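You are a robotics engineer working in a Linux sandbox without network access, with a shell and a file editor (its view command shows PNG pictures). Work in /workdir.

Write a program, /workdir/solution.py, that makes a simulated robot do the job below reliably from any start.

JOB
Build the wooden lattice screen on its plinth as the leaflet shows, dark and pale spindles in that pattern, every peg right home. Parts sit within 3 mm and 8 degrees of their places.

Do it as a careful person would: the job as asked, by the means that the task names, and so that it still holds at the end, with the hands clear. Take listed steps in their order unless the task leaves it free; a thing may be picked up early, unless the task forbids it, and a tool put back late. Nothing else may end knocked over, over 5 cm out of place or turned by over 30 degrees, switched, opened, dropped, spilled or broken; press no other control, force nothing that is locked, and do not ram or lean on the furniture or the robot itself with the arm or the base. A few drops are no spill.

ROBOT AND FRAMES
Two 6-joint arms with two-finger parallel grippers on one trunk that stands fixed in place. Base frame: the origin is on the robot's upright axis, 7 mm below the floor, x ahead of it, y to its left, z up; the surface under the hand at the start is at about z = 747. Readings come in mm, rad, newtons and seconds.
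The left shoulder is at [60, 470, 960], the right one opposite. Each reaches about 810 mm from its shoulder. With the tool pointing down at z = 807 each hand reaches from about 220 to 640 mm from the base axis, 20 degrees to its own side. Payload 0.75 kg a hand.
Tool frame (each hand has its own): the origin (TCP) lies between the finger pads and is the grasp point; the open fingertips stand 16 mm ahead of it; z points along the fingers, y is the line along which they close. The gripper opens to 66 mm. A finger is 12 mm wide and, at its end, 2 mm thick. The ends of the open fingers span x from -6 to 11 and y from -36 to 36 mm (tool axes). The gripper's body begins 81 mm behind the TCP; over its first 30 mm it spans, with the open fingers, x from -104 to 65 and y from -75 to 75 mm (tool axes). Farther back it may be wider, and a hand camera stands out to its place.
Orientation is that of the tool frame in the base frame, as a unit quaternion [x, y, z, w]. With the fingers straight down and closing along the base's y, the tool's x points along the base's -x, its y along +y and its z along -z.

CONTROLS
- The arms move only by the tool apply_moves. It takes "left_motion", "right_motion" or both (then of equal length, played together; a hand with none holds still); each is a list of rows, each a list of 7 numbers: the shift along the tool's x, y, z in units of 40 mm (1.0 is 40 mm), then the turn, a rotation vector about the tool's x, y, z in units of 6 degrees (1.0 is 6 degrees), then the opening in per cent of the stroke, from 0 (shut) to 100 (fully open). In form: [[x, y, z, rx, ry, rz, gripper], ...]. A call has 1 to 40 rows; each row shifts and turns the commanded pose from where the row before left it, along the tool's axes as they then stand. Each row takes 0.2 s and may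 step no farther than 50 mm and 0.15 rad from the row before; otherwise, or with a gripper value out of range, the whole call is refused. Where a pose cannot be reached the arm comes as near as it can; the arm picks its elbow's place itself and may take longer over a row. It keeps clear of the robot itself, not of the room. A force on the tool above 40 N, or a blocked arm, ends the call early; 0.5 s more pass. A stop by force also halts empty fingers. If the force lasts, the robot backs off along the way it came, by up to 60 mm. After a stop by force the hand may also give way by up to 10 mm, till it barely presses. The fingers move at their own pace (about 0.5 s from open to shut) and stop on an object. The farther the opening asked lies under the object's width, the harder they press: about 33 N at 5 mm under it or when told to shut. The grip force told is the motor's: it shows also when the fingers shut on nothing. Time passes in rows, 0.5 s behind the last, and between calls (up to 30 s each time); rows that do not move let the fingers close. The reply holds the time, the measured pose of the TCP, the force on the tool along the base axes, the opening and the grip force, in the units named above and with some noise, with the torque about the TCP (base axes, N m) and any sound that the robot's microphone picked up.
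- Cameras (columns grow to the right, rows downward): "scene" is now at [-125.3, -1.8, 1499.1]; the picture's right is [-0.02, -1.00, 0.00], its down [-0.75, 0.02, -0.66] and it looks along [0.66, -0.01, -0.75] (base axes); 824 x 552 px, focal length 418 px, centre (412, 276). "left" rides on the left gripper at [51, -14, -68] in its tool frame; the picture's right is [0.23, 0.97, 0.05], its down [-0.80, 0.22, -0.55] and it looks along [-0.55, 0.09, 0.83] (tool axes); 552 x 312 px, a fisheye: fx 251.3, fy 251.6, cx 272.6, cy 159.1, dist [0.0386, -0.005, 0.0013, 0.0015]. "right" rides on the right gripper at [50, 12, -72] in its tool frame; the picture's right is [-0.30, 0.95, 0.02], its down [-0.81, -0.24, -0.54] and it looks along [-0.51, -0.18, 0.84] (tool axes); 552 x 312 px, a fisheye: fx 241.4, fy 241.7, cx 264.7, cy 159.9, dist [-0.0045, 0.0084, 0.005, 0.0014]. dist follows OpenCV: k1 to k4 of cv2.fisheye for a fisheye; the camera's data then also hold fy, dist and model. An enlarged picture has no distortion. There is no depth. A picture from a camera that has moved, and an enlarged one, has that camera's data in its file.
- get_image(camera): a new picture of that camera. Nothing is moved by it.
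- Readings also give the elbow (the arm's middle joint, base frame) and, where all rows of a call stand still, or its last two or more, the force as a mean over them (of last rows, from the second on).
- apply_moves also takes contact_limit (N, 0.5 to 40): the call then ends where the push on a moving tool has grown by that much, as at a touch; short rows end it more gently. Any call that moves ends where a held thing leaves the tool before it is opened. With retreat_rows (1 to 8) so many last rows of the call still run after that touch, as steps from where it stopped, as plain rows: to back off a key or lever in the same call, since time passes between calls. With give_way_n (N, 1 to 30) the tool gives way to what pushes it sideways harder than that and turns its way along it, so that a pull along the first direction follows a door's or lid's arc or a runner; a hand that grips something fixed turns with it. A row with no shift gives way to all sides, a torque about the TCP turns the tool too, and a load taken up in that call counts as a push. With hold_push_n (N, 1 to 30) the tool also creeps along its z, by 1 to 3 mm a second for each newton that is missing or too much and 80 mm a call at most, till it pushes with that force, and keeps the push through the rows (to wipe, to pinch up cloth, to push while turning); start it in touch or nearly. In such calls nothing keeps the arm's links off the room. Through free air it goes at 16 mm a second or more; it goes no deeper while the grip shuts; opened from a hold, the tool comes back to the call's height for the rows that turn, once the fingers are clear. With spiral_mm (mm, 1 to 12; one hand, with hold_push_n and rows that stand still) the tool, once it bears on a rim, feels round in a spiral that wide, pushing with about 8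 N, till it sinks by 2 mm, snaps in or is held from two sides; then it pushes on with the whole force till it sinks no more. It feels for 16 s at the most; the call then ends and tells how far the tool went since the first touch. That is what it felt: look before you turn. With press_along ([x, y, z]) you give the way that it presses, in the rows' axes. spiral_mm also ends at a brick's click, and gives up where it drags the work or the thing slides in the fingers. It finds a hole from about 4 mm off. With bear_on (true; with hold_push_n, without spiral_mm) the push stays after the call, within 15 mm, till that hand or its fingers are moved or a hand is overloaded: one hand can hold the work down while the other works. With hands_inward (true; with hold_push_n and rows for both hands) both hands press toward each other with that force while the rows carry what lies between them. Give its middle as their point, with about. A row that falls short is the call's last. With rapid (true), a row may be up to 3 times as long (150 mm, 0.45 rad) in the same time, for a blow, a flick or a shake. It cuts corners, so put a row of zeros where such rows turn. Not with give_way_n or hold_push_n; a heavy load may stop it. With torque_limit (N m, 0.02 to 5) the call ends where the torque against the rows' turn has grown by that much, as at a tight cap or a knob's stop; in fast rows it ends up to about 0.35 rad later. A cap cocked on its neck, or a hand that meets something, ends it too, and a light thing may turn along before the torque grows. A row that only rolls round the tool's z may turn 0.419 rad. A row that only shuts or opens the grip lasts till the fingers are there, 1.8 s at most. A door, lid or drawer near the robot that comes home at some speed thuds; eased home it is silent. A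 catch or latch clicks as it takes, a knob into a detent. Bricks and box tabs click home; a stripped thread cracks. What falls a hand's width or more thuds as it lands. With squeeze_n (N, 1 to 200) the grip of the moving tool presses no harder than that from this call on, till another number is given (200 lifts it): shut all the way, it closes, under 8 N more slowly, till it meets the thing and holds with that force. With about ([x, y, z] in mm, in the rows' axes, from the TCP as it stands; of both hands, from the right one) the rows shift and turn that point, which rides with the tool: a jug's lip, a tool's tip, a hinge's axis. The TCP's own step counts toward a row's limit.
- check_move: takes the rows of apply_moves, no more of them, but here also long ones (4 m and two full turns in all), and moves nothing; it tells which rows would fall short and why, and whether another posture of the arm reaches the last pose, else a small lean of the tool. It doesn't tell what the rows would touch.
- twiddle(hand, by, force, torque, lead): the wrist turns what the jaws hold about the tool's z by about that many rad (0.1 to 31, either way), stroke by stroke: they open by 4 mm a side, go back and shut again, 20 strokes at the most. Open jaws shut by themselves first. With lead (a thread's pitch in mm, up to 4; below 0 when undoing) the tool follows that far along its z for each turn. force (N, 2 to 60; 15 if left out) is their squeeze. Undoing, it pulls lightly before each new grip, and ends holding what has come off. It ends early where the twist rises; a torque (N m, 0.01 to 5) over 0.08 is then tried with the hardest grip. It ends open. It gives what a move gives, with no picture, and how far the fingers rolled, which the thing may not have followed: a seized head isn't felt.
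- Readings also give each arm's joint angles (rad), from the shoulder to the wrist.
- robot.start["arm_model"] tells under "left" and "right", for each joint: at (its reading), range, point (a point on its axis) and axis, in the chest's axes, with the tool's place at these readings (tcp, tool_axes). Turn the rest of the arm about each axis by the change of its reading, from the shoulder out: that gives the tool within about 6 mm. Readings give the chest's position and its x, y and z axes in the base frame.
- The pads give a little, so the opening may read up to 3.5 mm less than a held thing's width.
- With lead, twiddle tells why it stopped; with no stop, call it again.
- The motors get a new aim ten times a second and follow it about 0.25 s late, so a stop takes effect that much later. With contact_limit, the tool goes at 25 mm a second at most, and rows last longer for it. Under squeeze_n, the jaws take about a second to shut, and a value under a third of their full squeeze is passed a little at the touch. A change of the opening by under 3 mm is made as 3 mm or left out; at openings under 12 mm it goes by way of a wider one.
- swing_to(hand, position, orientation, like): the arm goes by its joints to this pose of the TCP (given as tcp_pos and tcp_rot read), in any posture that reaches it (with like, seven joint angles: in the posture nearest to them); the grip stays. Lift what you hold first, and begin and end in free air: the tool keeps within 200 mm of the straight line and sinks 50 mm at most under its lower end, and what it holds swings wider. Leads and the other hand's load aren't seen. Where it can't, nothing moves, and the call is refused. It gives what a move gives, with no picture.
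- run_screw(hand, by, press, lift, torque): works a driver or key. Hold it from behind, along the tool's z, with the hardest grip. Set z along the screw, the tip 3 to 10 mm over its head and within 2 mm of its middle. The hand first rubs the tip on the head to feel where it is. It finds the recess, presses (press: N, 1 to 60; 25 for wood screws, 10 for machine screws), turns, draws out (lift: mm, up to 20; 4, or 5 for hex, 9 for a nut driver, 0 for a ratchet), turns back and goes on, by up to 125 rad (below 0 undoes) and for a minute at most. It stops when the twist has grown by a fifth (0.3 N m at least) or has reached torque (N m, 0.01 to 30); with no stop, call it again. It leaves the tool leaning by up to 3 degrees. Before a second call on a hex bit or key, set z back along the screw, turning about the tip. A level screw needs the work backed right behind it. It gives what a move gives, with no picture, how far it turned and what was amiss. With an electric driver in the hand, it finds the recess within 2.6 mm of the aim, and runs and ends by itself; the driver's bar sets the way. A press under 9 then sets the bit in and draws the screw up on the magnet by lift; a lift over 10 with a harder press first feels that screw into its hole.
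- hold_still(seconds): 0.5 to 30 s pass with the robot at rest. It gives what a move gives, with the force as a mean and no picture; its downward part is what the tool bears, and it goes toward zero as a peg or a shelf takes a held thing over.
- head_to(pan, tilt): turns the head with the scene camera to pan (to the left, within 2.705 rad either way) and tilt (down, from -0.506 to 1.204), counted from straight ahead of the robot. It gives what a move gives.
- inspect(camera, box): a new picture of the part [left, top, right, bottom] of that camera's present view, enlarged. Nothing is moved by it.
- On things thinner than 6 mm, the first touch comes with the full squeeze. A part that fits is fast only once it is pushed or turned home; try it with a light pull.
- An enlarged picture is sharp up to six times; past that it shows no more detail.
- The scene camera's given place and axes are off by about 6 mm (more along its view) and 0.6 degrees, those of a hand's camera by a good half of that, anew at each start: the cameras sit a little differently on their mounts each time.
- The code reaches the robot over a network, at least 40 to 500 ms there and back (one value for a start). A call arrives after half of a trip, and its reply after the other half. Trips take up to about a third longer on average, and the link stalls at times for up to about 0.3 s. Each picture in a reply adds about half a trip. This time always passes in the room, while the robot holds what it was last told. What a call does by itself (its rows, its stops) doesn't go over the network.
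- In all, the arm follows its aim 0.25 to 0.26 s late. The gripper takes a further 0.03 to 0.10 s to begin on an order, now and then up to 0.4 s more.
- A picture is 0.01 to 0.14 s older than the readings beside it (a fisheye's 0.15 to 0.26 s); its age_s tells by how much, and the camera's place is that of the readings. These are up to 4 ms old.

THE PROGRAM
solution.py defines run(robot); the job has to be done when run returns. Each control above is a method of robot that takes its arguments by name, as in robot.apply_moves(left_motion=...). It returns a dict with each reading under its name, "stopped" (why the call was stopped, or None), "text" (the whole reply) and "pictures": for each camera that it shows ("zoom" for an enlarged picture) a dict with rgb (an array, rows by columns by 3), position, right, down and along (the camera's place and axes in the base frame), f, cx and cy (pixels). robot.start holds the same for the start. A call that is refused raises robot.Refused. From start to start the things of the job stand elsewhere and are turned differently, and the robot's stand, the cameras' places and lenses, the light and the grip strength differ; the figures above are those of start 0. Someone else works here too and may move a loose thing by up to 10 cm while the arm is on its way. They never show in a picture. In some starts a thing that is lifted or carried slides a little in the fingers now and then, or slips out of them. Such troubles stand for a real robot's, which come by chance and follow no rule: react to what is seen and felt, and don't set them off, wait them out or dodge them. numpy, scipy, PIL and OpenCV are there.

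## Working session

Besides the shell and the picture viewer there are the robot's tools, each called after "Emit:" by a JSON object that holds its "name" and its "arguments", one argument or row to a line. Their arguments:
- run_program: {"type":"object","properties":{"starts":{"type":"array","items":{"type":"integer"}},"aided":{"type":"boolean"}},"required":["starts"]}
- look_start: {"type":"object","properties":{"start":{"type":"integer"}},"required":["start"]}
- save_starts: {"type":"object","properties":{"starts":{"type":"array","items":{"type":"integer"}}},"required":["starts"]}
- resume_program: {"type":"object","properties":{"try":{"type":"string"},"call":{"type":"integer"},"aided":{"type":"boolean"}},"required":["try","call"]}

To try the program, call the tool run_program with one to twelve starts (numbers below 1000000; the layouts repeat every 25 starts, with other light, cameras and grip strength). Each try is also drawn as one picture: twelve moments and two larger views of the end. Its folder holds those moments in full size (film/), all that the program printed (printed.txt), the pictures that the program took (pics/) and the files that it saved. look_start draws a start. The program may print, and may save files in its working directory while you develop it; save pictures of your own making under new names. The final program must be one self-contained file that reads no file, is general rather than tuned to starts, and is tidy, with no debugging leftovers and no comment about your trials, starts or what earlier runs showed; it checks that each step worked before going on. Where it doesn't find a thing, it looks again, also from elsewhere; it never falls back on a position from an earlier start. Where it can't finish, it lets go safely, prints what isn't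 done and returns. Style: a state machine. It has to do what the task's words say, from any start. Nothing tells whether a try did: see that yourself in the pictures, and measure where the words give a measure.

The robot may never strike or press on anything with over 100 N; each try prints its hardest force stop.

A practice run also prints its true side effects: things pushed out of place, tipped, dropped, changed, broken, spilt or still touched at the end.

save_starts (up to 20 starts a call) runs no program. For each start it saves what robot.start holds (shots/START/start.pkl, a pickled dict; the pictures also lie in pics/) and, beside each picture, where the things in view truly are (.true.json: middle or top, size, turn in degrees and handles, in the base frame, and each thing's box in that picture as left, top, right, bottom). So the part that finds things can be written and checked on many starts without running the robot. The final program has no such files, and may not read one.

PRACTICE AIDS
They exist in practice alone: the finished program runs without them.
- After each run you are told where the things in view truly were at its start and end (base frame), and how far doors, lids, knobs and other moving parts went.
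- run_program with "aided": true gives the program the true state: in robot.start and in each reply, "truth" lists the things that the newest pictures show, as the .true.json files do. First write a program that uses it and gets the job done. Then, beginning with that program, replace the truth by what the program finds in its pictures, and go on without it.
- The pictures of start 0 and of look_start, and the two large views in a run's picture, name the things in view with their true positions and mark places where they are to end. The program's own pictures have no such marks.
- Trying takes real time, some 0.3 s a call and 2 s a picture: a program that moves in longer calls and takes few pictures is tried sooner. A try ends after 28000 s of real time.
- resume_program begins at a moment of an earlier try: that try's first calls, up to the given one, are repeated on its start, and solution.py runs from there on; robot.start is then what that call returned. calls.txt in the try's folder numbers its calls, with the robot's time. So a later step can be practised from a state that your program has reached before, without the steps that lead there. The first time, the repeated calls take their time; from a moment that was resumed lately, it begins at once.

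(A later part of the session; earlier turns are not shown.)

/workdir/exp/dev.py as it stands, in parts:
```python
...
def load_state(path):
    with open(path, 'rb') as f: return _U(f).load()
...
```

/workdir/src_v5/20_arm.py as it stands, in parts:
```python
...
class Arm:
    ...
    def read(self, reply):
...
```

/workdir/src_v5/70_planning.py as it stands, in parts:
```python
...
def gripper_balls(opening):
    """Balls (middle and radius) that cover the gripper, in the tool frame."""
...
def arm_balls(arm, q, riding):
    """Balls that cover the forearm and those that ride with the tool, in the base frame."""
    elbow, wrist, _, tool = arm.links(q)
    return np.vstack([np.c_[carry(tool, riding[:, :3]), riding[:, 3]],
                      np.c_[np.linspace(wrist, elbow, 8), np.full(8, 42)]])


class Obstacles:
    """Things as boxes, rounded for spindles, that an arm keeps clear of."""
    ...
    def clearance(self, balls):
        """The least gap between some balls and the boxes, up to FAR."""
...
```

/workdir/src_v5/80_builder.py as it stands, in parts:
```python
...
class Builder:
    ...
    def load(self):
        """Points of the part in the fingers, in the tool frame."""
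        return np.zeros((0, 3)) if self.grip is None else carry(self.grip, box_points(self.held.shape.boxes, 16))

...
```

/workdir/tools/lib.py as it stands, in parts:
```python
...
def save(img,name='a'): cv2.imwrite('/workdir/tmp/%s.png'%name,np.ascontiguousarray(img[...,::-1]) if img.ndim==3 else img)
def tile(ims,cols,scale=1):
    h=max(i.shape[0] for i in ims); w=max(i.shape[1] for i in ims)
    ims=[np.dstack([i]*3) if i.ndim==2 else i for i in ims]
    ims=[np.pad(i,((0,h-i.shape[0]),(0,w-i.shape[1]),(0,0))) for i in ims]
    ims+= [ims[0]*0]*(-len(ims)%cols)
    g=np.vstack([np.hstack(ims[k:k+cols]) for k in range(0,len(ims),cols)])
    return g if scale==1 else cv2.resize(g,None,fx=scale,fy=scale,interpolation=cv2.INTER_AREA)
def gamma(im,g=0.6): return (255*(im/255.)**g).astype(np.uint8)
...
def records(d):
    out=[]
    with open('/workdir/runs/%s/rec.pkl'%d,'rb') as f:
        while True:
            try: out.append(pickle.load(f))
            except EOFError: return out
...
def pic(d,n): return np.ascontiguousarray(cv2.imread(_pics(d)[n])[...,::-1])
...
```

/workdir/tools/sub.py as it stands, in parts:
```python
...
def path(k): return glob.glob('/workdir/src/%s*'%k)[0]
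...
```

View /workdir/tmp/a.png

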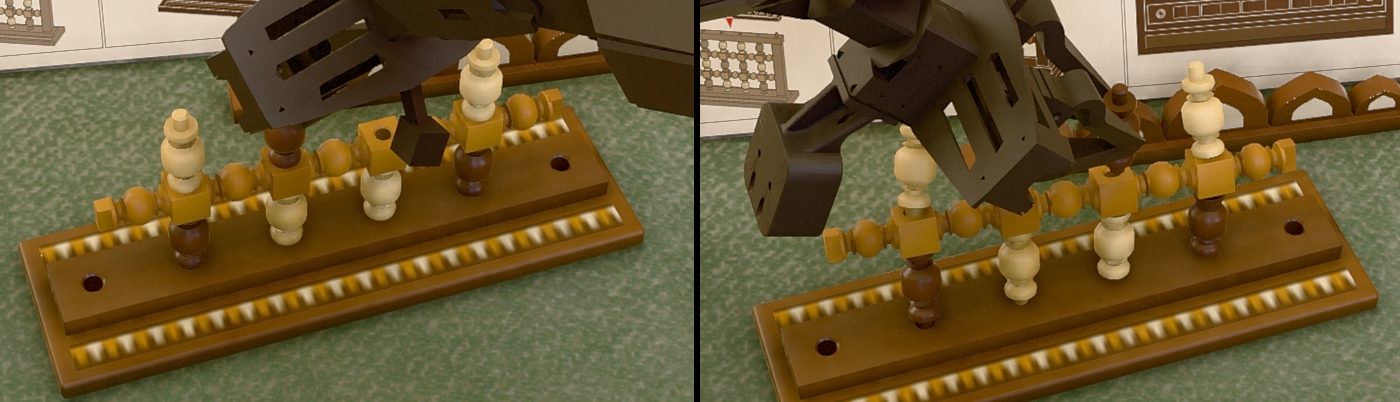

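```bash
cd /workdir && cat tmp/t1.py; ls runs/030_start25/st | sort -n | awk '$1+0>330 && $1+0<365' | tr '\n' ' '; cat src/70_planning.py
```

```text
exec(open('/workdir/tools/lib.py').read())
b,n=load_state('/workdir/runs/%s/st/%s.pkl'%tuple(sys.argv[1:3])); print(n)
arm=b.arm; give,place=b.job.give,b.job.give.thing
over = arm.reach(shifted(give.tool, b.offset(ENTRY[place.kind] + 16, 20)), give.joints)
print(arm.joints, over)
ob=Obstacles(b.bench.things); riding=tool_balls(arm,b.load)
r=route(arm,over,ob,riding); q0=arm.joints
for q1 in r:
    print('leg',q1)
    for q in np.linspace(q0,q1,12):
        balls=arm_balls(arm,q,riding); cl=[(Obstacles([t]).clearance(balls),str(t)) for t in b.bench.things]
        P=arm.tool_at(q)@b.grip
        print(round(float(ob.clearance(balls)),1),min(cl)[1],P[:3,3],P[:3,2])
    q0=q1
344.pkl 355.pkl 358.pkl # ---------------------------------------------------------------- planning

FAR = 32.0
PINCH = frame(position=(3, 0, 10))
JOINT_SPARE = np.array([0.1, 0.1, 0.18, 0.15, 0.15, 0.15])
HALF_TURNS = np.array([np.diag((x, y, x * y, 1.0)) for x, y in ((1, 1), (-1, -1), (1, -1), (-1, 1))])
TWINS = {"spindle": np.array([frame(about_z(k * np.pi / 18)) @ flip for k in range(36) for flip in HALF_TURNS[::2]]),
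         "bar": HALF_TURNS, "rail": HALF_TURNS, "crest": HALF_TURNS[:2], "stile": HALF_TURNS[:1]}


def nearest_twin(thing, pose):
    """Of the poses that look the same as a thing's, the one nearest to a pose."""
    if thing.kind == "spindle":
        axis = thing.pose[:3, 2] * np.sign(thing.pose[:3, 2] @ pose[:3, 2])
        across = np.cross(pose[:3, 2], axis)
        return frame(turn(unit(across) * np.arcsin(min(norm(across), 1))) @ pose[:3, :3], thing.pose[:3, 3])
    return max((thing.pose @ twin for twin in TWINS[thing.kind]), key=lambda twin: (twin * pose)[:3, :3].sum())


def ends_of(shape):
    """The two ends of a shape's longest axis."""
    low, high = shape.skin.min(0), shape.skin.max(0)
    return (low + high) / 2 + np.outer([-0.5, 0.5], (high - low) * (high - low == (high - low).max()))


def misfit(place, pose):
    """How far the two ends of a part at a pose are from where its place wants them."""
    return carry(pose, ends_of(place.shape)) - carry(nearest_twin(place, pose), ends_of(place.shape))


@functools.lru_cache(maxsize=None)
def gripper_balls(opening):
    """Balls (middle and radius) that cover the gripper, in the tool frame."""
    balls = [(*point, 9.0) for point in box_points(GRIPPER_BOXES[:4] - [0, 0, 0, 5, 5, 5], 18)]
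    for back in (1, 5, 10, 16, 23, 31, 40, 50, 61, 73):
        radius = 1 + 0.155 * back
        for x, side in itertools.product(np.linspace(-1.5 - 0.3 * back, 8 + 0.08 * back, 4), (-1, 1)):
            balls.append((x, side * (opening / 2 + 0.1 * back + radius), 17 - back, radius))
    return np.array(balls + [(0, 0, -160, 44), (0, 0, -200, 48)])


def tool_balls(arm, load):
    """Balls that cover a gripper and the points of its load, in the tool frame."""
    return np.vstack([gripper_balls(round(arm.opening)), np.c_[load, np.full(len(load), 2.0)]])


def arm_balls(arm, q, riding):
    """Balls that cover the forearm and those that ride with the tool, in the base frame."""
    elbow, wrist, _, tool = arm.links(q)
    return np.vstack([np.c_[carry(tool, riding[:, :3]), riding[:, 3]],
                      np.c_[np.linspace(wrist, elbow, 8), np.full(8, 42)]])


class Obstacles:
    """Things as boxes, rounded for spindles, that an arm keeps clear of."""

    def __init__(self, things):
        self.axes = np.float32([thing.pose[:3, :3] for thing in things for _ in thing.shape.boxes])
        self.middles = np.float32(np.vstack([carry(thing.pose, thing.shape.boxes[:, :3]) for thing in things]))
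        self.halves = np.float32(np.vstack([thing.shape.boxes[:, 3:] for thing in things]))
        round_ones = np.float32([thing.kind == "spindle" for thing in things for _ in thing.shape.boxes])
        self.rounding = 0.75 * round_ones * self.halves.min(1)
        extents = (np.abs(self.axes) * self.halves[:, None]).sum(2) + FAR
        self.lows, self.highs = self.middles - extents, self.middles + extents

    def distances(self, points, which):
        """How far points, given as columns, lie outside some of the boxes."""
        rounding = self.rounding[which, None]
        inner = self.axes[which].transpose(0, 2, 1) @ (points - self.middles[which, :, None])
        x, y, z = beyond = (np.abs(inner) - (self.halves[which] - rounding)[..., None]).transpose(1, 0, 2)
        return np.sqrt(sum(np.maximum(beyond, 0) ** 2)) + np.minimum(np.maximum(np.maximum(x, y), z), 0) - rounding

    def clearance(self, balls):
        """The least gap between some balls and the boxes, up to FAR."""
        bunches = np.resize(np.float32(balls), (len(balls) // 32 + 1, 32, 4)).transpose(0, 2, 1).copy()
        bunches[-1] = balls[np.arange(-32, 0) % len(balls)].T
        points, radii = bunches[:, :3], bunches[:, 3:]
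        near = ((points - radii).min(2)[:, None] < self.highs) & ((points + radii).max(2)[:, None] > self.lows)
        bunch, box = np.nonzero(near.all(2))
        return (self.distances(points[bunch], box) - radii[bunch, 0]).min(initial=FAR)


class Hold:
    """A way to hold a part: the tool's pose in the part's frame. A skew turns the fingers off the part's faces."""

    def __init__(self, tool, width, cost=0.0, skew=(0, 0, 0)):
        self.square = tool
        self.tool = tool @ PINCH @ frame(turn(np.radians(skew))) @ inverse(PINCH)
        self.width, self.cost, self.skewed = width, cost, any(skew)


def holds_for(kind, shape):
    """The ways in which a kind of part may be held."""

    def hold(point, width, lean, cost, yaw=0.0, short=0.0, skew=(0, 0, 0)):
        """The tool leans (degrees) from the part's -z, in a plane turned about z by yaw, and stops short by so much."""
        pinch = frame(about_z(yaw) @ about_y(np.radians(180 - lean)), shape.scale * np.array(point))
        made = Hold(pinch @ inverse(shifted(PINCH, short * UP)), shape.scale * width, cost, skew)
        made.name = (point, lean, round(np.degrees(yaw)), short, sum(skew))  # DEV
        return made

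    if kind == "spindle":
        return [hold((0, 0, 0), 20.8, lean, ((abs(lean) - 35) / 40) ** 2 + 0.5 * (lean < 0) + cost, 0, short, (0, 0, skew))
                for short, skew, cost in ((0, 0, 0), (4, 0, 1.5), (3, -25, 3), (3, 25, 3))
                for lean in (0, 12, 24, 33, 40, 46, 52, 60, 70, 85, -15, -30, -45, -60, -80) if abs(lean) > 1.5 * abs(skew)]
    if kind == "stile":
        return [hold((0, 0, z), 24, lean, ((lean + 15) / 60) ** 2 + (lean > 10) + k % 2, QUARTER * k)
                for z in (142, 105) for k in range(4) for lean in (0, 20, 35, 50, 70, -12, -24, -36, -50, -65, -80)
                if k % 2 == 0 or abs(lean) >= 45]
    width, points = {"bar": (20, [(x, 11) for x in COLUMNS]), "rail": (24, [(x, 11) for x in range(-100, 101, 20)]),
                     "crest": (14, [(0, 35), (-12, 31), (12, 31), (-54, 27), (54, 27), (-96, 21), (96, 21)])}[kind]
    return [hold((x, 0, z), width, lean, (x / 55) ** 2 + (lean / 60) ** 2 + abs(skew) / 5, skew=(skew, 0, 0))
            for x, z in points for lean in (0, 12, 22, 30, 36, 42, 50, 60, 70, -15, -30, -45, -60) for skew in (0, -12, 12, -24, 24)]


def awkwardness(q):
    """The cost of a posture: the elbow should be bent, and the wrist bent and not wound up."""
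    if q is None or (q < JOINT_LOW + JOINT_SPARE).any() or (q > JOINT_HIGH - JOINT_SPARE).any():
        return np.inf
    return (max(1.3 - q[2], 0) / 0.35) ** 2 + (max(0.45 - abs(q[4]), 0) / 0.17) ** 2 + 0.08 * (q[3] ** 2 + q[5] ** 2)


def tightness(room):
    """The cost of having only so much room."""
    return 3 * np.exp((2 - room) / 4) if room > 1 else np.inf


class Stance:
    """An arm at a part, with the fingers open round it, and the postures by which hand and part come and go."""

    def __init__(self, arm, thing, hold, twin):
        self.arm, self.thing, self.hold = arm, thing, hold
        self.relative = twin @ hold.tool
        self.tool = thing.pose @ self.relative
        self.joints = arm.reach(self.tool)
        self.cost = awkwardness(self.joints)
        if self.cost == np.inf:
            return
        if thing.kind == "stile" and thing.pose[2, 2] > 0.7:
            self.way_out = -64 * self.tool[:3, 2]
        else:
            self.way_out = 52 * unit(UP - self.tool[2, 1] * self.tool[:3, 1] - 0.3 * self.tool[:3, 2])
        self.hover = self.nearby(shifted(self.tool, self.way_out))
        self.cost = max(self.cost, awkwardness(self.hover)) + 3 * self.tool[2, 1] ** 2

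    def nearby(self, tool):
        q, turned = self.arm.reach(tool, self.joints), norm(step_between(self.tool, tool)[3:])
        return q if q is not None and np.abs(q - self.joints).max() < 0.75 + turned else None

    def crowding(self, obstacles):
        """Chooses how far the fingers open and from where the part comes. Returns the cost of the little room."""
        options = []
        for play, graze, cost in ((14, 0, 0.0), (8, 0, 1.2), (8, 3.5, 3.0)):
            balls = gripper_balls(round(self.hold.width + play))
            balls = arm_balls(self.arm, self.joints, balls - np.outer(balls[:, 2] > 0, [0, 0, 0, graze]))
            room = FAR
            for share in np.linspace(0, 1, 5):
                if room > 1:
                    room = min(room, obstacles.clearance(balls + np.r_[share * self.way_out, 0]))
            options.append((cost + tightness(room), self.hold.width + play))
            if min(options)[0] < cost + 1.2:
                break
        cost, self.opening = min(options)
        if cost == np.inf:
            return cost
        shut, wide, leads = gripper_balls(round(self.hold.width)), gripper_balls(60), []
        for q in (self.nearby(pose @ self.relative) for pose in self.thing.lead_ins):
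            leads.append(np.inf if q is None else 0.5 * awkwardness(q) + tightness(obstacles.clearance(arm_balls(self.arm, q, shut))))
        self.lead_in = int(np.argmin(leads))
        own = Obstacles([self.thing]).clearance(np.c_[carry(self.tool, wide[:, :3]), wide[:, 3]])
        return cost + min(leads) + 0.7 * tightness(own)


def best_stance(arm, thing, hold, obstacles, shunned=()):
    """The cheapest stance at a part with a hold, or None. Those near a shunned tool pose cost more."""
    if hold.skewed and thing.pegged:
        return None
    tools = thing.pose @ TWINS[thing.kind] @ hold.tool
    likely = ((tools[:, 2, 2] < 0.15) & (np.abs(tools[:, 2, 1]) < 0.65)
              & (norm(tools[:, :3, 3] - HAND * tools[:, :3, 2] - arm.shoulder) < 580))
    best, limit, stances = None, np.inf, [Stance(arm, thing, hold, twin) for twin in TWINS[thing.kind][likely]]
    for stance, tool in itertools.product(stances, shunned):
        stance.cost += 3 * np.exp(-norm(step_between(stance.tool, tool) / np.repeat([25, 0.7], 3)))
    for stance in sorted(stances, key=lambda stance: stance.cost):
        if stance.cost + 0.3 < limit:
            stance.cost += stance.crowding(obstacles)
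            if stance.cost < limit:
                best, limit = stance, stance.cost
    return best


def open_places(part, mat, arms, things, count):
    """Places on the mat where a part may be set down for a while, near the arms and clear of the things.

    There are up to so many for each way in which the part may rest.
    """
    if part.kind == "spindle":
        ways = [np.eye(3)] * 3 + [about_z(k * np.pi / 3) @ about_y(QUARTER) for k in range(3)]
    elif part.kind == "stile":
        ways = [about_z(k * np.pi / 4) @ about_x(roll) @ about_y(-QUARTER) for k in range(8) for roll in (-QUARTER, 0, QUARTER)]
    else:
        ways = [about_z(k * np.pi / 8) for k in range(8)]
    spots = np.array([(u, v, 0.0) for u in range(-230, 50, 15) for v in range(-360, 361, 15)])
    spots = spots[np.argsort(sum((norm(carry(mat.pose, spots) - arm.shoulder) - 400) ** 4 for arm in arms))]
    obstacles, chosen = Obstacles([thing for thing in things if thing.middle[2] > mat.z and thing is not part]), []
    for way in ways * count:
        rest = resting(part.shape, way)
        low, high = part.shape.skin.min(0), part.shape.skin.max(0)
        spine = np.linspace(*carry(rest, ends_of(part.shape)), 12)
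        points = carry(mat.pose, spots[:, None] + spine)
        room = obstacles.distances(np.float32(points.reshape(-1, 3).T), slice(None)).min(0).reshape(len(spots), -1).min(1)
        free = (room > 26 + (high - low).min() / 2) & (np.abs(spots[:, None] + spine)[..., :2] < mat.HALF - 25).all((1, 2))
        for spot in spots[free & (points[..., 0].min(1) > 240)]:
            if all(other is not way or norm(spot - taken) > 70 for other, taken in chosen):
                chosen.append((way, spot))
                break
    return [Place(part.kind, part.shape, part.tone, mat, shifted(resting(part.shape, way), spot)) for way, spot in chosen]


class Transfer:
    """The first leg of the cheapest way by which the arms bring one of some parts to one of some places."""

    def __init__(self, arms, parts, places, things, shunned):
        holds = sorted(holds_for(parts[0].kind, parts[0].shape), key=lambda hold: hold.cost)
        self.grips, self.parts, self.onward = list(itertools.product(holds, arms)), parts, {}
        self.things, self.shunned, self.obstacles, self.stances = things, shunned, {}, {}
        self.cost, self.take, self.give = np.inf, None, None
        self.add_goals(dict.fromkeys(places, 0.0))

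    def add_goals(self, onward):
        """Tries more places, each with the cost of going on from there."""
        self.onward |= onward
        for goal, part in itertools.product(sorted(onward, key=onward.get), self.parts):
            cost, take, give = self.leg(part, goal, self.cost - onward[goal])
            if take is not None:
                self.cost, self.take, self.give = cost + onward[goal], take, give

    def add_stops(self, stops):
        """Tries stops at which the part is set down, to be taken on by another hold or the other arm."""
        onward = {}
        for stop, goal in itertools.product(stops, sorted(self.onward, key=self.onward.get)):
            spent = self.onward[goal] + stop.risk
            cost, give, _ = self.leg(goal, stop, onward.get(stop, self.cost - 0.5) - spent)
            if give is not None:
                onward[stop] = cost + spent
        self.add_goals(onward)

    def stance(self, thing, hold, arm):
        if thing not in self.obstacles:
            self.obstacles[thing] = Obstacles([other for other in self.things if [other] not in ([thing], self.parts)])
        if (thing, hold, arm) not in self.stances:
            self.stances[thing, hold, arm] = best_stance(arm, thing, hold, self.obstacles[thing], self.shunned)
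        return self.stances[thing, hold, arm]

    def leg(self, one, other, limit):
        """The cost of the cheapest grip that serves at two things, and its stances there, if it is under the limit."""
        best = (limit, None, None)
        for hold, arm in self.grips:
            first = hold.cost < best[0] and self.stance(one, hold, arm)
            second = first and hold.cost + first.cost < best[0] and self.stance(other, hold, arm)
            if second and hold.cost + first.cost + second.cost < best[0]:
                best = (hold.cost + first.cost + second.cost, first, second)
        return best


def route(arm, goal, obstacles, riding):
    """Postures by which an arm swings to a goal, raised at the shoulder as far as the obstacles demand."""
    ends = (tuple(arm.joints), tuple(goal))
    places = [arm_balls(arm, q, riding) for q in ends]
    rooms = [obstacles.clearance(balls) for balls in places]

    @functools.lru_cache(maxsize=None)
    def risk(start, end):
        """The cost of the room that is lacking on the way from one posture to another."""
        change, share, total = np.subtract(end, start), 0.0, 0.0
        length = np.abs(change) @ [600, 600, 450, 200, 200, 120]
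        while share < 1 and total < 200 and length > 0:
            balls = arm_balls(arm, start + share * change, riding)
            room = obstacles.clearance(balls)
            wanted = min(28, *(least - 2 + 0.25 * norm(balls - place).mean() for least, place in zip(rooms, places)))
            step = max(room, 8)
            total += max(np.exp(-room / 8) - np.exp(-wanted / 8), 0) * step
            share += step / length
        return total

    @functools.lru_cache(maxsize=None)
    def raised(end, steps):
        """A posture above an end, to the side from which it is best come at."""
        options = [tuple(end + 0.09 * steps * np.array([side, -1, 0, 0, 0, 0])) for side in (0, -0.4, 0.4)]
        return options[0] if risk(end, options[0]) < 1 else min(options, key=lambda q: risk(end, q))

    best, best_cost = None, np.inf
    for up, down in sorted(itertools.product((0, 1, 2, 3, 5, 7, 9), repeat=2), key=sum):
        cost = up + down + (up > 0) + (down > 0)
        if cost < best_cost:
            first, last = raised(ends[0], up), raised(ends[1], down)
            for leg in ((ends[0], first), (ends[1], last), (first, last)):
                cost += risk(*leg) if cost < best_cost else 0
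        if cost < best_cost:
            best, best_cost = [first] * (up > 0) + [last] * (down > 0) + [ends[1]], cost
    log("route", len(best), best_cost)
    return np.array(best)
```

```bash
cd /workdir && cat src/20_arm.py
```

```text
# ---------------------------------------------------------------- arms

UPPER_ARM = np.array([59.55, 0.0, 300.0])
FOREARM = 300.0
HAND = 200.0
STROKE = 66.0
JOINT_LOW = np.array([-3.0, -1.75, 0.62, -2.95, -1.72, -2.95])
JOINT_HIGH = np.array([3.0, 1.17, 2.85, 2.95, 2.08, 2.95])
JOINT_JERK = np.array([1.2, 2.0, 2.0, 0.7, 0.7, 1.0]) * 1e-3
JOINT_STIFFNESS = np.array([43, 265, 227, 78, 37, 10.4]) * 1e3
BIAS_GAIN = np.array([0.4, 0.8, 0.8, 0.3, 0.3, 0.3])
GRIPPER_BOXES = np.array([(0, 0, -85, 20, 76, 15), (-5, 0, -107, 33, 20, 28), (-76, 0, -116, 39, 21, 24),
                          (52, 0, -80, 13, 26, 12), (0, 0, -178, 36, 36, 43)], float)


class Arm:
    """One arm with its gripper and camera. Its angles and poses are true ones: readings plus offsets."""

    def __init__(self, robot, side):
        self.robot = robot
        self.side = side
        self.sign = -1.0 if side == "left" else 1.0
        self.shoulder = np.array([60.0, -470.0 * self.sign, 960.0])
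        self.offsets = np.zeros(6)
        self.mount_error = np.zeros(6)
        self.lens = robot.start["pictures"][side]
        self.read(robot.start)
        self.read_mount = inverse(self.tool_at(self.read_joints)) @ camera_pose(self.lens)
        self.aim = self.read_joints.copy()
        self.bias = np.zeros(6)
        self.grip = STROKE

    # kinematics

    def links(self, q):
        """The elbow, the wrist, the six joint axes and the tool's pose."""
        waist = about_z(self.sign * q[0])
        upper = waist @ about_y(q[1])
        fore = upper @ about_y(q[2])
        rolled = fore @ about_z(self.sign * q[3])
        tool = rolled @ about_y(q[4]) @ about_z(self.sign * q[5])
        elbow = self.shoulder + upper @ UPPER_ARM
        wrist = elbow + FOREARM * fore[:, 2]
        axes = np.array([self.sign * UP, waist[:, 1], waist[:, 1], self.sign * fore[:, 2], rolled[:, 1],
                         self.sign * tool[:, 2]])
        return elbow, wrist, axes, frame(tool, wrist + HAND * tool[:, 2])

    def tool_at(self, q):
        return self.links(q)[3]

    def motion_per_joint(self, q, point):
        """How a point that rides with the tool shifts and turns with each joint."""
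        elbow, wrist, axes, _ = self.links(q)
        pivots = np.array([self.shoulder, self.shoulder, elbow, wrist, wrist, wrist])
        return np.vstack([np.cross(axes, point - pivots).T, axes.T])

    def postures(self, pose):
        """The joint angles that give a tool pose, with the wrist either way round."""
        wrist = pose[:3, 3] - HAND * pose[:3, 2] - self.shoulder
        upper, kink = np.hypot(UPPER_ARM[0], UPPER_ARM[2]), np.arctan2(UPPER_ARM[0], UPPER_ARM[2])
        cosine = (wrist @ wrist - upper ** 2 - FOREARM ** 2) / (2 * upper * FOREARM)
        bend = np.arccos(min(max(cosine, -1.0), 1.0))
        lean = (np.arctan2(np.hypot(wrist[0], wrist[1]), wrist[2])
                - np.arctan2(FOREARM * np.sin(bend), upper + FOREARM * np.cos(bend)))
        rest = (about_z(heading(wrist)) @ about_y(lean + bend)).T @ pose[:3, :3]
        q = np.array([self.sign * heading(wrist), lean - kink, bend + kink, self.sign * heading(rest[:, 2]),
                      np.arctan2(np.hypot(rest[0, 2], rest[1, 2]), rest[2, 2]),
                      self.sign * np.arctan2(rest[2, 1], -rest[2, 0])])
        return q, np.array([*q[:3], wrap(q[3] + np.pi), -q[4], wrap(q[5] + np.pi)])

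    def nearest_posture(self, pose, near):
        return min(self.postures(pose), key=lambda q: np.abs(q - near).sum())

    def reach(self, pose, near=(0, 0, 0, 0, 3, 0)):
        """The joint angles within their ranges that give a tool pose, or None."""
        usable = [q for q in self.postures(pose) if (q > JOINT_LOW).all() and (q < JOINT_HIGH).all()]
        return min(usable, key=lambda q: np.abs(q - near).sum(), default=None)

    # readings

    def read(self, reply):
        x, y, z, w = unit(reply[self.side + "_tcp_rot"])
        pose = frame(turn(unit([x, y, z]) * 2 * np.arctan2(norm([x, y, z]), w)), reply[self.side + "_tcp_pos"])
        self.read_joints = self.nearest_posture(pose, np.delete(reply[self.side + "_joint angles"], 2))
        self.opening = float(reply[self.side + "_opening"])
        self.force = np.array(reply.get(self.side + "_mean force", reply[self.side + "_ft_force"]))
        self.stopped = reply["stopped"]
        self.report = reply["text"]

    @property
    def joints(self):
        return self.read_joints + self.offsets

    @property
    def pose(self):
        return self.tool_at(self.joints)

    @property
    def empty(self):
        """Whether the fingers have shut on nothing."""
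        return self.opening < 3

    @property
    def mount(self):
        return nudged(self.read_mount, self.mount_error)

    @property
    def blinds(self):
        return finger_planes(self.pose, self.opening, 0.6)

    @property
    def solids(self):
        elbow, wrist, axes, tool = self.links(self.joints)
        limbs = [box_planes(frame(np.c_[np.cross(axes[1], unit(end - start)), axes[1], unit(end - start)], start),
                            np.array([(0, 0, 150, 30, 34, 175)])) for start, end in ((self.shoulder, elbow), (elbow, wrist))]
        return np.vstack([finger_planes(tool, self.opening, 1.5), box_planes(tool, GRIPPER_BOXES, 2), *limbs])

    def joints_behind(self, read_camera):
        """The joint readings that belong to a camera pose as read."""
        return self.nearest_posture(read_camera @ inverse(self.read_mount), self.read_joints)

    def true_camera(self, read_camera):
        return self.tool_at(self.joints_behind(read_camera) + self.offsets) @ self.mount

    def look(self, point=None, radius=None):
        """An enlarged view of what lies within radius of a point, or else the widest one."""
        self.read(self.robot.hold_still(seconds=0.5))
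        size = np.array(self.lens["rgb"].shape[1::-1])
        middle, half = np.array([self.lens["cx"], 0.0]), 0.44 * size[1]
        if point is not None:
            seen = local(self.pose @ self.mount, point)
            angle = np.arctan2(norm(seen[:2]), seen[2])
            middle = np.array([self.lens["cx"], self.lens["cy"]]) + self.lens["f"] * angle * unit(seen[:2])
            half = np.clip(self.lens["f"] * np.arctan(radius / norm(seen)), size[0] / 12, half)
        middle = np.clip(middle, half, size - half)
        box = [int(round(v)) for v in (*(middle - half), *(middle + half))]
        view = View(self.robot.inspect(camera=self.side, box=box)["pictures"]["zoom"], self)
        view.read_joints = self.joints_behind(view.read_pose)
        return view

    # motion

    def lag(self, q, way):
        """How far the joints come to rest from their aim after moving this way: sag and friction."""
        elbow, wrist, axes, tool = self.links(q)
        hand = 3.1 * (tool[:3, 3] - wrist)
        fore = hand + 11.2 * (wrist - elbow)
        whole = fore + 19.4 * (elbow - self.shoulder)
        loads = (np.cross(axes, UP) * [whole, whole, fore, hand, hand, hand]).sum(1) / 1000
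        sag = np.array([0, 1.5, 1, 0, 0, 0]) + loads * [0, 2.6, 2.1, 17, 8, 0]
        friction = np.array([2.0, 4.6 + 1.42 * loads[1], 6.1, 1.8, 2.8, 2.2])
        return (sag - way * friction) * 1e-3

    def swing(self, q):
        """Goes by the joints, through free air."""
        aim = q - self.offsets - self.lag(q, np.tanh((q - self.joints) / 0.004))
        pose = self.tool_at(aim)
        try:
            reply = self.robot.swing_to(hand=self.side, position=pose[:3, 3].tolist(),
                                        orientation=quaternion(pose[:3, :3]), like=np.insert(aim, 2, 0).tolist())
        except self.robot.Refused:
            return self.follow([q])
        self.aim, self.bias = aim, np.zeros(6)
        self.read(reply)

    def rows_to(self, aims):
        rows, before = [], self.aim
        for aim in aims:
            change = aim - before
            count = int(max(np.abs(change[:3]).sum() / 0.07, np.abs(change).sum() / 0.145)) + 1
            poses = [self.tool_at(before + change * k / count) for k in range(count + 1)]
            for start, end in zip(poses, poses[1:]):
                step = inverse(start) @ end
                rows.append([*map(float, step[:3, 3] / 40), *map(float, np.degrees(turn_of(step[:3, :3])) / 6),
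                             float(100 * self.grip / STROKE)])
            before = aim
        return rows

    def play(self, aims):
        rows = self.rows_to(aims)
        self.aim = aims[-1]
        for first in range(0, len(rows), 40):
            self.read(self.robot.apply_moves(**{self.side + "_motion": rows[first:first + 40]}))
            if self.stopped:
                self.aim, self.bias = self.read_joints - self.lag(self.joints, 0), np.zeros(6)
                break

    def follow(self, path, free=True):
        """Passes through joint postures, aiming past each by what the joints will lag. In free air it learns from the miss."""
        aims, before = [], self.joints
        for q in path:
            way = np.tanh((q - before) / 0.001)
            if not aims and len(path) > 1:
                aims.append(before - self.offsets - self.lag(before, 0.8 * way) - self.bias)
            aims.append(q - self.offsets - self.lag(q, way) - self.bias)
            before = q
        self.play(aims)
        if free and not self.stopped:
            self.bias += BIAS_GAIN * np.abs(way) * np.clip(self.joints - before, -0.008, 0.008)

    def line(self, start, goal, step, near):
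        """Joint postures along the straight line between two poses, or None where it leaves the reach."""
        change = step_between(start, goal)
        count = int(max(norm(change[:3]) / step, norm(change[3:]) / (0.005 * step))) + 1
        path = []
        for k in range(1, count + 1):
            q = self.reach(nudged(start, change * k / count), near)
            if q is None or np.abs(q - near).max() > 0.03 * step + 0.1:
                return None
            path.append(q)
            near = q
        return path

    def glide(self, goal, step=12.0, free=True):
        """Moves the tool along a straight line, by so many mm a row."""
        path = self.line(self.pose, goal, step, self.joints)
        if path is None:
            raise Setback("a straight move leaves the arm's reach")
        self.follow(path, free)

    def press(self, point, forces):
        """Lets a point that rides with the tool bear on something with one force after another."""
        torques = np.array(forces) @ self.motion_per_joint(self.joints, point)[:3]
        self.play([self.read_joints - self.lag(self.joints, np.tanh(torque / 50)) - self.bias + torque / JOINT_STIFFNESS
                   for torque in torques])

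    def settle(self, goal, tip, slack, tries=5):
        """Trims the pose of a tip that rides with the tool, with those joints whose jerk costs least. Returns the miss."""
        for attempt in range(tries + 1):
            now = self.pose @ tip
            miss = step_between(now, goal @ tip) / slack
            if norm(miss) < 1.4 or attempt == tries:
                return miss * slack
            effect = self.motion_per_joint(self.joints, now[:3, 3]) / np.array(slack)[:, None]
            best, best_cost = None, np.inf
            for used in itertools.product((0.0, 1.0), repeat=6):
                part = effect * used
                change = np.linalg.solve(part.T @ part + 100 * np.eye(6), part.T @ miss)
                cost = norm(part @ change - miss) ** 2 + ((part * JOINT_JERK) ** 2).sum()
                if any(used) and cost < best_cost:
                    best, best_cost = change, cost
            log("    trim", deg6(miss * slack), best * 1000)
            self.follow([self.joints + best])

        self.grip = float(np.clip(opening, 0, STROKE))
        self.play([self.aim])

    def leaning(self, position, lean, veer=0.0, roll=0.0):
        """Joint angles with the tool at a place, or as near as it gets, pointing down and leaning outward.

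        In degrees, veer turns the lean and roll the tool.
        """
        for k in range(40):
            way = heading(position - self.shoulder) + self.sign * np.radians(veer) * 0.9 ** k
            axes = about_z(way) @ about_y(np.radians(180 - lean - 3 * k)) @ about_z(self.sign * np.radians(roll))
            q = self.reach(frame(axes, position + 10 * k * unit((self.shoulder - position) * [1, 1, 0])))
            if q is not None and q[2] > 0.8:
                return q
        raise Setback("a place is out of reach")

    def vantages(self, eye, point):
        """The joint angles that put the camera at a place and show a point clear of the fingers, easiest first."""
        along = unit(point - eye)
        right = unit(np.cross(along, [1.0, 0.1, 0.0]))
        axes = np.c_[right, np.cross(along, right), along]
        found = [self.reach(frame(axes @ about_z(roll) @ turn([-0.15, 0, 0]), eye) @ inverse(self.mount))
                 for roll in np.radians(np.arange(0, 360, 15))]
        found = [q for q in found if q is not None and q[2] > 0.8 and self.tool_at(q)[2, 2] < -0.6]
        return sorted(found, key=lambda q: abs(q[3]) + 0.5 * abs(q[5]) + 2 * self.tool_at(q)[2, 2])

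    @property
    def rest(self):
        return self.leaning(self.shoulder + [190, 0, 150], 0)
```

```bash
cd /workdir && cat > tools/path.py <<'E'
# path.py run checkpoint lo hi : least clearance to built things on each swing (joint interpolation of true joints)
exec(open('/workdir/tools/lib.py').read())
d=sys.argv[1]; b,n=load_state('/workdir/runs/%s/st/%s.pkl'%tuple(sys.argv[1:3])); lo,hi=map(int,sys.argv[3:5]); B=b.bench
for n,name,kw,r in records(d):
    if not(isinstance(r,dict) and 'left_tcp_pos' in r) or n>hi: continue
    before=[a.joints for a in B.arms]
    for a in B.arms: a.read(r)
    if n>=lo and name in('swing_to','apply_moves'):
        for a,q0 in zip(B.arms,before):
            if np.abs(a.joints-q0).max()<.01: continue
            print(n,name,a.side,q0,a.joints)
            out=[]
            for s in np.linspace(0,1,41):
                q=q0+s*(a.joints-q0); balls=arm_balls(a,q,gripper_balls(round(a.opening))); cl=min((Obstacles([t]).clearance(balls),k) for k,t in enumerate(B.built))
                if cl[0]<31: out.append('%.2f:%.0f(%d)'%(s,*cl))
            print('   ',' '.join(out[::len(out)//14+1]))
E
python3 tools/path.py 030_start25 358 340 358
```

```text
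341 apply_moves right [ 0.92  0.71  1.32 -0.34  0.44  0.47] [ 0.92  0.61  1.31 -0.29  0.54  0.41]
    0.00:6(8) 0.08:6(8) 0.15:6(8) 0.23:7(8) 0.30:8(8) 0.38:9(8) 0.45:10(8) 0.53:11(8) 0.60:13(8) 0.68:14(8) 0.75:16(8) 0.83:18(8) 0.90:21(8) 0.98:24(8)
345 swing_to right [ 0.92  0.61  1.31 -0.29  0.54  0.41] [ 0.   -0.54  1.9  -0.    1.78  0.  ]
    0.00:25(8) 0.03:29(8)
346 swing_to left [ 0.   -0.54  1.91 -0.    1.78  0.  ] [ 1.    0.27  1.78 -0.33  1.55 -0.34]
    
347 swing_to left [ 1.    0.27  1.78 -0.33  1.55 -0.34] [ 1.    0.54  1.78 -0.33  1.54 -0.34]
    
352 apply_moves left [ 1.    0.54  1.78 -0.33  1.54 -0.34] [ 0.99  0.58  1.81 -0.33  1.48 -0.32]
    
353 apply_moves left [ 0.99  0.58  1.81 -0.33  1.48 -0.32] [ 0.98  0.64  1.83 -0.34  1.41 -0.3 ]
    
355 apply_moves left [ 0.99  0.64  1.83 -0.35  1.4  -0.3 ] [ 0.98  0.53  1.84 -0.34  1.49 -0.34]
    
356 swing_to left [ 0.98  0.53  1.84 -0.34  1.49 -0.34] [ 0.99  0.44  1.84 -0.34  1.49 -0.34]
    
357 swing_to left [ 0.99  0.44  1.84 -0.34  1.49 -0.34] [0.74 0.58 1.25 0.69 0.54 2.18]
    
358 swing_to left [0.74 0.58 1.25 0.69 0.54 2.18] [0.75 0.73 1.24 0.68 0.54 2.18]
    0.78:31(8) 0.80:29(8) 0.83:27(8) 0.85:26(8) 0.88:24(8) 0.90:22(8) 0.93:21(8) 0.95:19(8) 0.98:18(8) 1.00:17(8)
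```

```bash
cd /workdir && cat > tmp/t2.py <<'E'
exec(open('/workdir/tools/lib.py').read())
d='030_start25'
for n,name,kw,r in records(d):
    if n in(345,357,358): print(n,kw,r['text'][:700],'\n')
save(tile([gamma(pic(d,n),.7)[:,:552] for n in (343,350,361)]+[gamma(pic(d,n),.7)[:,130:682] for n in (467,468)]+[cv2.imread('runs/%s/film/05_485s.png'%d)[:552,:552,::-1]],3,.8))
E
python3 tmp/t2.py
```

```text
345 {'hand': 'right', 'position': [241.1797515658213, -464.0837018112549, 1111.637968946449], 'orientation': [-0.005182367908892092, -0.9995278198793215, -0.029407364151709, 0.007244810774385663], 'like': [-0.03181330071385485, -0.5592273800798697, 0.0, 1.9103330043234774, 0.060072480692484755, 1.8061484927815135, -0.00788931629799181]} clock: 495.1
left_tcp_pos: [253.2, 462.3, 1107.9]
left_tcp_rot: [0.026, 0.999, -0.024, 0.012]
left_ft_force: [5.8, -0.6, 3.0]
left_moment: [0.03, -0.29, 0.06]
left_opening: 34.0
left_finger_force: 0.0
left_joint angles: [-0.01, -0.546, 0.0, 1.916, 0.051, 1.751, -0.054]
left_elbow: [-45.0, 469.1, 1246.8]
right_tcp_pos: [243.5, -464.4, 1109.3]
right_tcp_rot: [0.006, 1.0, 0.027, -0.01]
right_ft_force: [5.7, 0.3, 4.0]
right_moment: [-0.12, -0.26, -0.06]
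right_opening: 33.2
right_finger_force: 0.0
right_joint angles: [-0.028, -0.55, 0.0, 1.913, 0.056, 1.801, -0.005]
right_elbow: [-46.1, -467.0, 1247.1]
chest position: [-0.1, 0.2, 960.0]
chest axes: [[1.0, -0.0001, 0.0], [0.0001, 1.0, 0.0], [0.0,  

357 {'hand': 'left', 'position': [500.9873978684385, -17.530844504674235, 1017.0940044372144], 'orientation': [0.7097692508881893, -0.5137230264604463, 0.42114703558016847, 0.23441722846084917], 'like': [0.7355070269630337, 0.5389437982248564, 0.0, 1.2425583085820078, 0.7379913819653711, 0.5093512727364511, 2.1299843950333908]} clock: 512.9
left_tcp_pos: [500.3, -15.3, 984.9]
left_tcp_rot: [0.722, -0.518, 0.397, 0.232]
left_ft_force: [5.1, -3.1, -5.9]
left_moment: [-0.02, 0.27, -0.17]
left_opening: 18.1
left_finger_force: 32.7
left_joint angles: [0.733, 0.576, 0.0, 1.262, 0.744, 0.51, 2.121]
left_elbow: [217.9, 327.0, 1178.8]
right_tcp_pos: [243.3, -464.3, 1109.1]
right_tcp_rot: [0.006, 1.0, 0.027, -0.01]
right_ft_force: [6.5, 0.5, 4.6]
right_moment: [-0.1, -0.33, -0.07]
right_opening: 33.2
right_finger_force: 0.1
right_joint angles: [-0.028, -0.55, 0.0, 1.913, 0.056, 1.801, -0.005]
right_elbow: [-46.1, -467.0, 1247.1]
chest position: [-0.1, 0.2, 960.0]
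chest axes: [[1.0, 0.0, 0.0], [0.0, 1.0, 0.0], [0.0, 0.0, 1.0] 

358 {'hand': 'left', 'position': [497.76916272022845, -18.244314381622843, 897.8201969651454], 'orientation': [0.7479487633334249, -0.5251262725524439, 0.33798981909947007, 0.22489537008924365], 'like': [0.739204391127935, 0.7184055845132995, 0.0, 1.24495524311652, 0.7342233133011256, 0.5140484514867842, 2.1297953471886317]} clock: 514.0
left_tcp_pos: [497.2, -15.1, 890.3]
left_tcp_rot: [0.751, -0.525, 0.331, 0.224]
left_ft_force: [-1.5, 1.9, 4.5]
left_moment: [0.15, 0.12, -0.22]
left_opening: 18.1
left_finger_force: 32.0
left_joint angles: [0.737, 0.724, 0.0, 1.253, 0.737, 0.515, 2.126]
left_elbow: [240.2, 307.0, 1144.9]
right_tcp_pos: [243.3, -464.3, 1109.1]
right_tcp_rot: [0.006, 1.0, 0.027, -0.01]
right_ft_force: [6.1, 1.0, 3.7]
right_moment: [-0.1, -0.3, -0.02]
right_opening: 33.2
right_finger_force: 0.1
right_joint angles: [-0.028, -0.55, 0.0, 1.913, 0.056, 1.801, -0.005]
right_elbow: [-46.1, -467.0, 1247.1]
chest position: [-0.1, 0.2, 960.0]
chest axes: [[1.0, 0.0, 0.0], [0.0, 1.0, 0.0], [0.0, 0.0, 1.0]]
 
```

View /workdir/tmp/a.png

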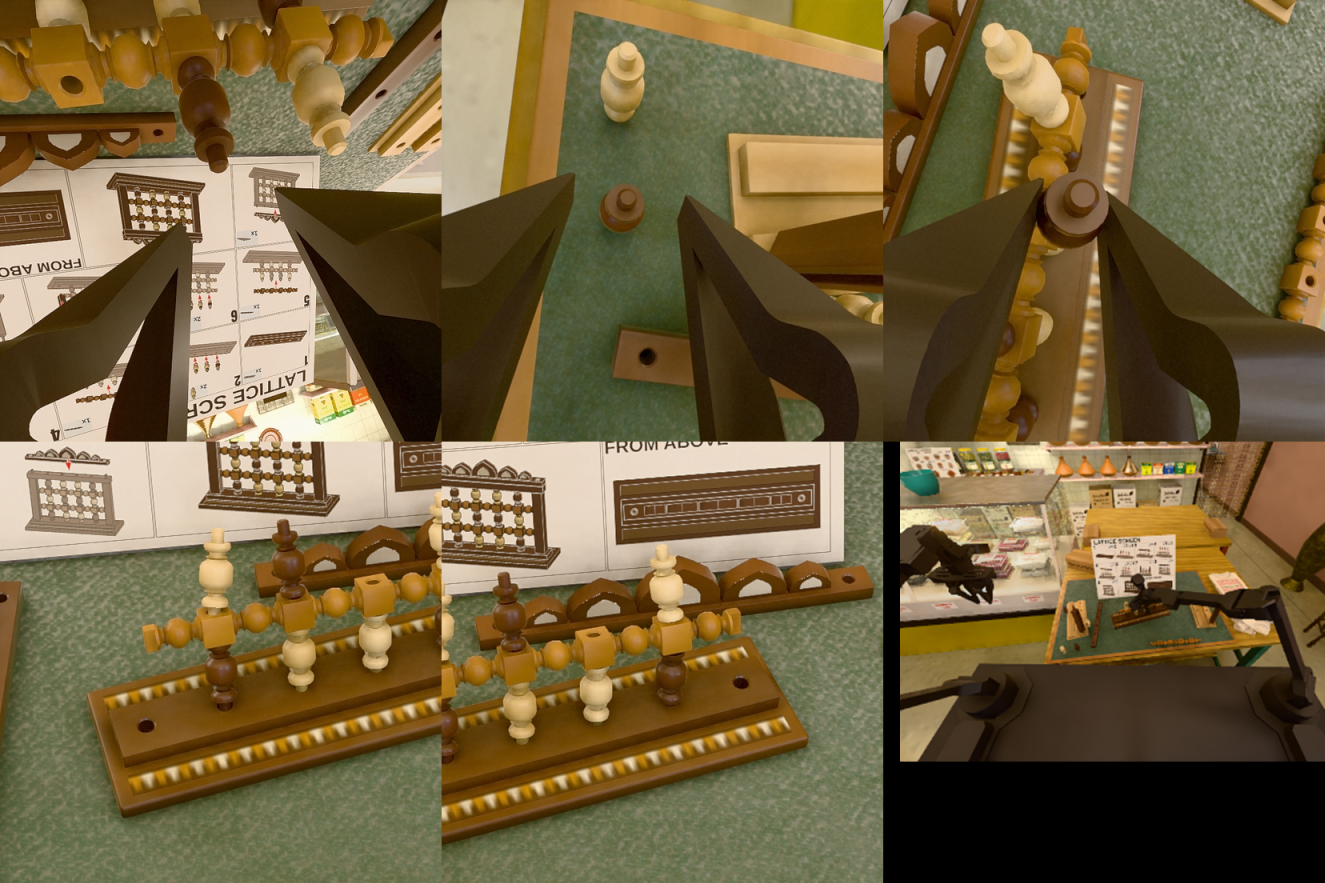

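```bash
cd /workdir && cat exp/dev.py | head -90; cp solution.py tmp/solution_030.py; cat > solution.py <<'E'
import pickle, cv2, numpy as np
def run(robot):
    recs=[]
    with open('/workdir/runs/030_start25/rec.pkl','rb') as f:
        while len(recs)<370: recs.append(pickle.load(f))
    box=[kw for n,name,kw,r in recs if n==344][0]
    def snap(n):
        cv2.imwrite('snap%d.png'%n, robot.inspect(**box)['pictures']['zoom']['rgb'][...,::-1])
    snap(344)
    for n,name,kw,r in recs:
        if 345<=n<=358 and name!='inspect':
            rep=getattr(robot,name)(**kw); print(n,rep['clock'],r['clock'])
            if n in (345,347,355,357,358): snap(n)
E
```

```text
# ---- dev only
import os, pickle, time, traceback, sys
np.set_printoptions(precision=2, suppress=True, linewidth=220)
class Recorder:
    def __init__(s, robot):
        s._r = robot; s.start = robot.start; s.Refused = robot.Refused; s.n = 0; s.clock = 0; s.truth = robot.start.get('truth')
        s._f = open('rec.pkl', 'wb'); s._put('start', {}, robot.start)
    def _put(s, name, kw, r):
        if isinstance(r, dict):
            s.clock = r.get('clock', s.clock); s.truth = r.get('truth', s.truth)
            r = dict(r); r['pictures'] = {k: {a: b for a, b in v.items() if a != 'rgb'} for k, v in r.get('pictures', {}).items()}
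        pickle.dump((s.n, name, kw, r), s._f); s._f.flush()
    def __getattr__(s, name):
        if name.startswith('_'): raise AttributeError(name)
        def call(**kw):
            s.n += 1
            try: r = getattr(s._r, name)(**kw)
            except s.Refused as e:
                s._put(name, kw, str(e)); s.n -= 1; log('REFUSED', name, str(e)[:200]); raise
            s._put(name, kw, r)
            if r.get('stopped'): log('STOPPED', r['stopped'])
            for l in r['text'].split('\n'):
                if name not in ('inspect', 'get_image') and not l.startswith(('left_', 'right_', 'clock', 'chest', 'head pan', 'left joints allow', 'right joints allow')): log('TEXT', l)
            return r
        return call
REC = None
LOG = None
def log(*a):
    global LOG
    if LOG is None: LOG = open('out.txt', 'w') if REC is not None and isinstance(REC, Recorder) else sys.stdout
    print('[%d %.0fs]' % (REC.n, REC.clock) if REC else '', *a, file=LOG, flush=True)
def dev_wrap(fn):
    def run(robot):
        global REC
        REC = Recorder(robot); t0 = time.time()
        try: fn(REC)
        except SystemExit: pass
        except Exception: log(traceback.format_exc()); print('EXC', traceback.format_exc()[-300:])
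        log('real %.0f s, cpu %.0f s' % (time.time() - t0, time.process_time()))
    return run
class _P(pickle.Pickler):
    def persistent_id(s, o):
        if isinstance(o, Recorder): return 'robot'
        if isinstance(o, type) and globals().get(o.__name__) is o and o.__module__ == __name__: return 'class:' + o.__name__
class _U(pickle.Unpickler):
    def persistent_load(s, k): return REC if k == 'robot' else globals()[k[6:]]
def save_state(obj, name=None):
    with open(name or 'state_%d.pkl' % REC.n, 'wb') as f: _P(f).dump(obj)
def load_state(path):
    with open(path, 'rb') as f: return _U(f).load()
def overlay(view, items, g=0.75):
    im=(255*(view.rgb/255.)**g).astype(np.uint8).copy()
    for it in items:
        if isinstance(it, (Fit,Sight)):
            for s in getattr(it,'sights',[it]):
                if s.view is view:
                    for p,k in zip(s.pixels+s.slope@(s.end-s.x),s.weights): cv2.circle(im,tuple((p*8).astype(int)),8,((0,255,0) if isinstance(s.shape,Group) else (0,255,255)) if k>.4 else (255,0,0),-1,cv2.LINE_AA,3)
        else:
            shape,pose=it[:2]; P,_=shape.outline(local(pose,view.eye))
            for p in view.project(carry(pose,P)):
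                if abs(p).max()<3000: cv2.circle(im,tuple((p*8).astype(int)),8,it[2] if len(it)>2 else (0,255,255),-1,cv2.LINE_AA,3)
    return im
def note_sights(sights):
    if not isinstance(REC,Recorder) or not sights: return
    views=list({id(s.view):s.view for s in sights}.values()); ims=[overlay(v,sights) for v in views]
    ims=[cv2.resize(i,(int(552*i.shape[1]/i.shape[0]),552),interpolation=cv2.INTER_AREA) for i in ims]
    os.makedirs('fits',exist_ok=True); cv2.imwrite('fits/%04d.jpg'%REC.n,np.hstack(ims)[...,::-1],[cv2.IMWRITE_JPEG_QUALITY,88])
STOP_AT=[None]
def checkpoint(b,state):
    n=state.__name__
    if n in('choose','recover','align','finish','search','carry'):
        os.makedirs('st',exist_ok=True); save_state((b,n),'st/%d.pkl'%REC.n)
    if STOP_AT[0] and STOP_AT[0](b,n): raise SystemExit
def resume(robot,path):
    b,n=load_state(path); REC.n=int(os.path.basename(path)[:-4]); b.calibrate=getattr(b,n); first=b.calibrate
    def once():
        del b.calibrate; return first()
    once.__name__='resumed'; b.calibrate=once; b.run()
def deg6(d): return d*[1,1,1,57.3,57.3,57.3]
View.__getstate__=lambda s:{k:v for k,v in s.__dict__.items() if k!='edges'}
```

Emit:
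{"name": "resume_program", "arguments": {
  "try": "030_start25",
  "call": 344
}}

```text
start 25: the program ran to its end; ended at 512 s after 18 calls; force stops 0; side effects: ls spindle5 is still touched; picture: runs/031_start25/film.png
truly, at the start (base frame, mm): screen plinth middle [482.0, -7.0, 768.0], turned -71.0 degrees; grooved stile middle [370.0, 269.0, 857.0], turned -106.0 degrees; grooved stile middle [433.0, -358.0, 857.0], turned 70.0 degrees; dark spindle middle [384.0, -278.0, 784.0], turned 18.0 degrees; pale spindle middle [264.0, 327.0, 784.0], turned -90.0 degrees; pale spindle middle [399.0, 386.0, 784.0], turned -135.0 degrees; dark spindle middle [575.0, -252.0, 767.0], turned 9.0 degrees; turned bar middle [319.0, -167.0, 766.0], turned 95.0 degrees; pale spindle middle [440.0, -401.0, 784.0], turned -112.0 degrees; dark spindle middle [277.0, 270.0, 784.0], turned 31.0 degrees; dark spindle middle [478.0, -262.0, 784.0], turned -96.0 degrees; pale spindle middle [483.0, 256.0, 784.0], turned 171.0 degrees; turned bar middle [369.0, -30.0, 766.0], turned -79.0 degrees; dark spindle middle [552.0, -251.0, 784.0], turned -52.0 degrees; pale spindle middle [406.0, 247.0, 784.0], turned -174.0 degrees; pale spindle middle [601.0, -390.0, 784.0], turned 99.0 degrees
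truly, at the end (base frame, mm): screen plinth middle [482.0, -7.0, 768.0], turned -71.0 degrees; grooved stile middle [370.0, 269.0, 857.0], turned -106.0 degrees; grooved stile middle [433.0, -358.0, 857.0], turned 70.0 degrees; dark spindle middle [458.0, 62.0, 798.0], turned 40.0 degrees; pale spindle middle [264.0, 327.0, 784.0], turned -90.0 degrees; pale spindle middle [544.0, 32.0, 767.0], turned -169.0 degrees; dark spindle middle [575.0, -252.0, 767.0], turned 9.0 degrees; turned bar middle [319.0, -167.0, 766.0], turned 95.0 degrees; pale spindle middle [533.0, -163.0, 772.0], turned -149.0 degrees; dark spindle middle [491.0, -29.0, 881.0], turned -134.0 degrees; dark spindle middle [474.0, 16.0, 855.0], turned 35.0 degrees; pale spindle middle [474.0, 16.0, 798.0], turned -163.0 degrees; turned bar middle [482.0, -7.0, 827.0], turned -71.0 degrees; dark spindle middle [506.0, -77.0, 798.0], turned -32.0 degrees; pale spindle middle [406.0, 247.0, 784.0], turned -174.0 degrees; pale spindle middle [490.0, -30.0, 798.0], turned 87.0 degrees
345 492.1 495.1
346 494.6 497.3
347 495.8 498.5
348 497.2 499.5
349 498.4 500.7
352 499.8 503.1
353 501.5 504.8
354 502.7 506.0
355 504.6 507.9
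356 506.1 509.2
357 509.9 512.9
358 511.4 514.0
```

```bash
cd /workdir && cp tmp/solution_030.py solution.py; cat > tmp/t2.py <<'E'
exec(open('/workdir/tools/lib.py').read())
save(tile([gamma(cv2.imread('runs/031_start25/snap%d.png'%n)[100:,100:,::-1],.7) for n in (344,345,347,355,357,358)],3,.6))
E
python3 tmp/t2.py; ls runs/031_start25/film
```

```text
00_0s.png
01_21s.png
02_41s.png
03_64s.png
04_91s.png
05_153s.png
06_195s.png
07_242s.png
08_300s.png
09_351s.png
10_436s.png
11_512s.png
```

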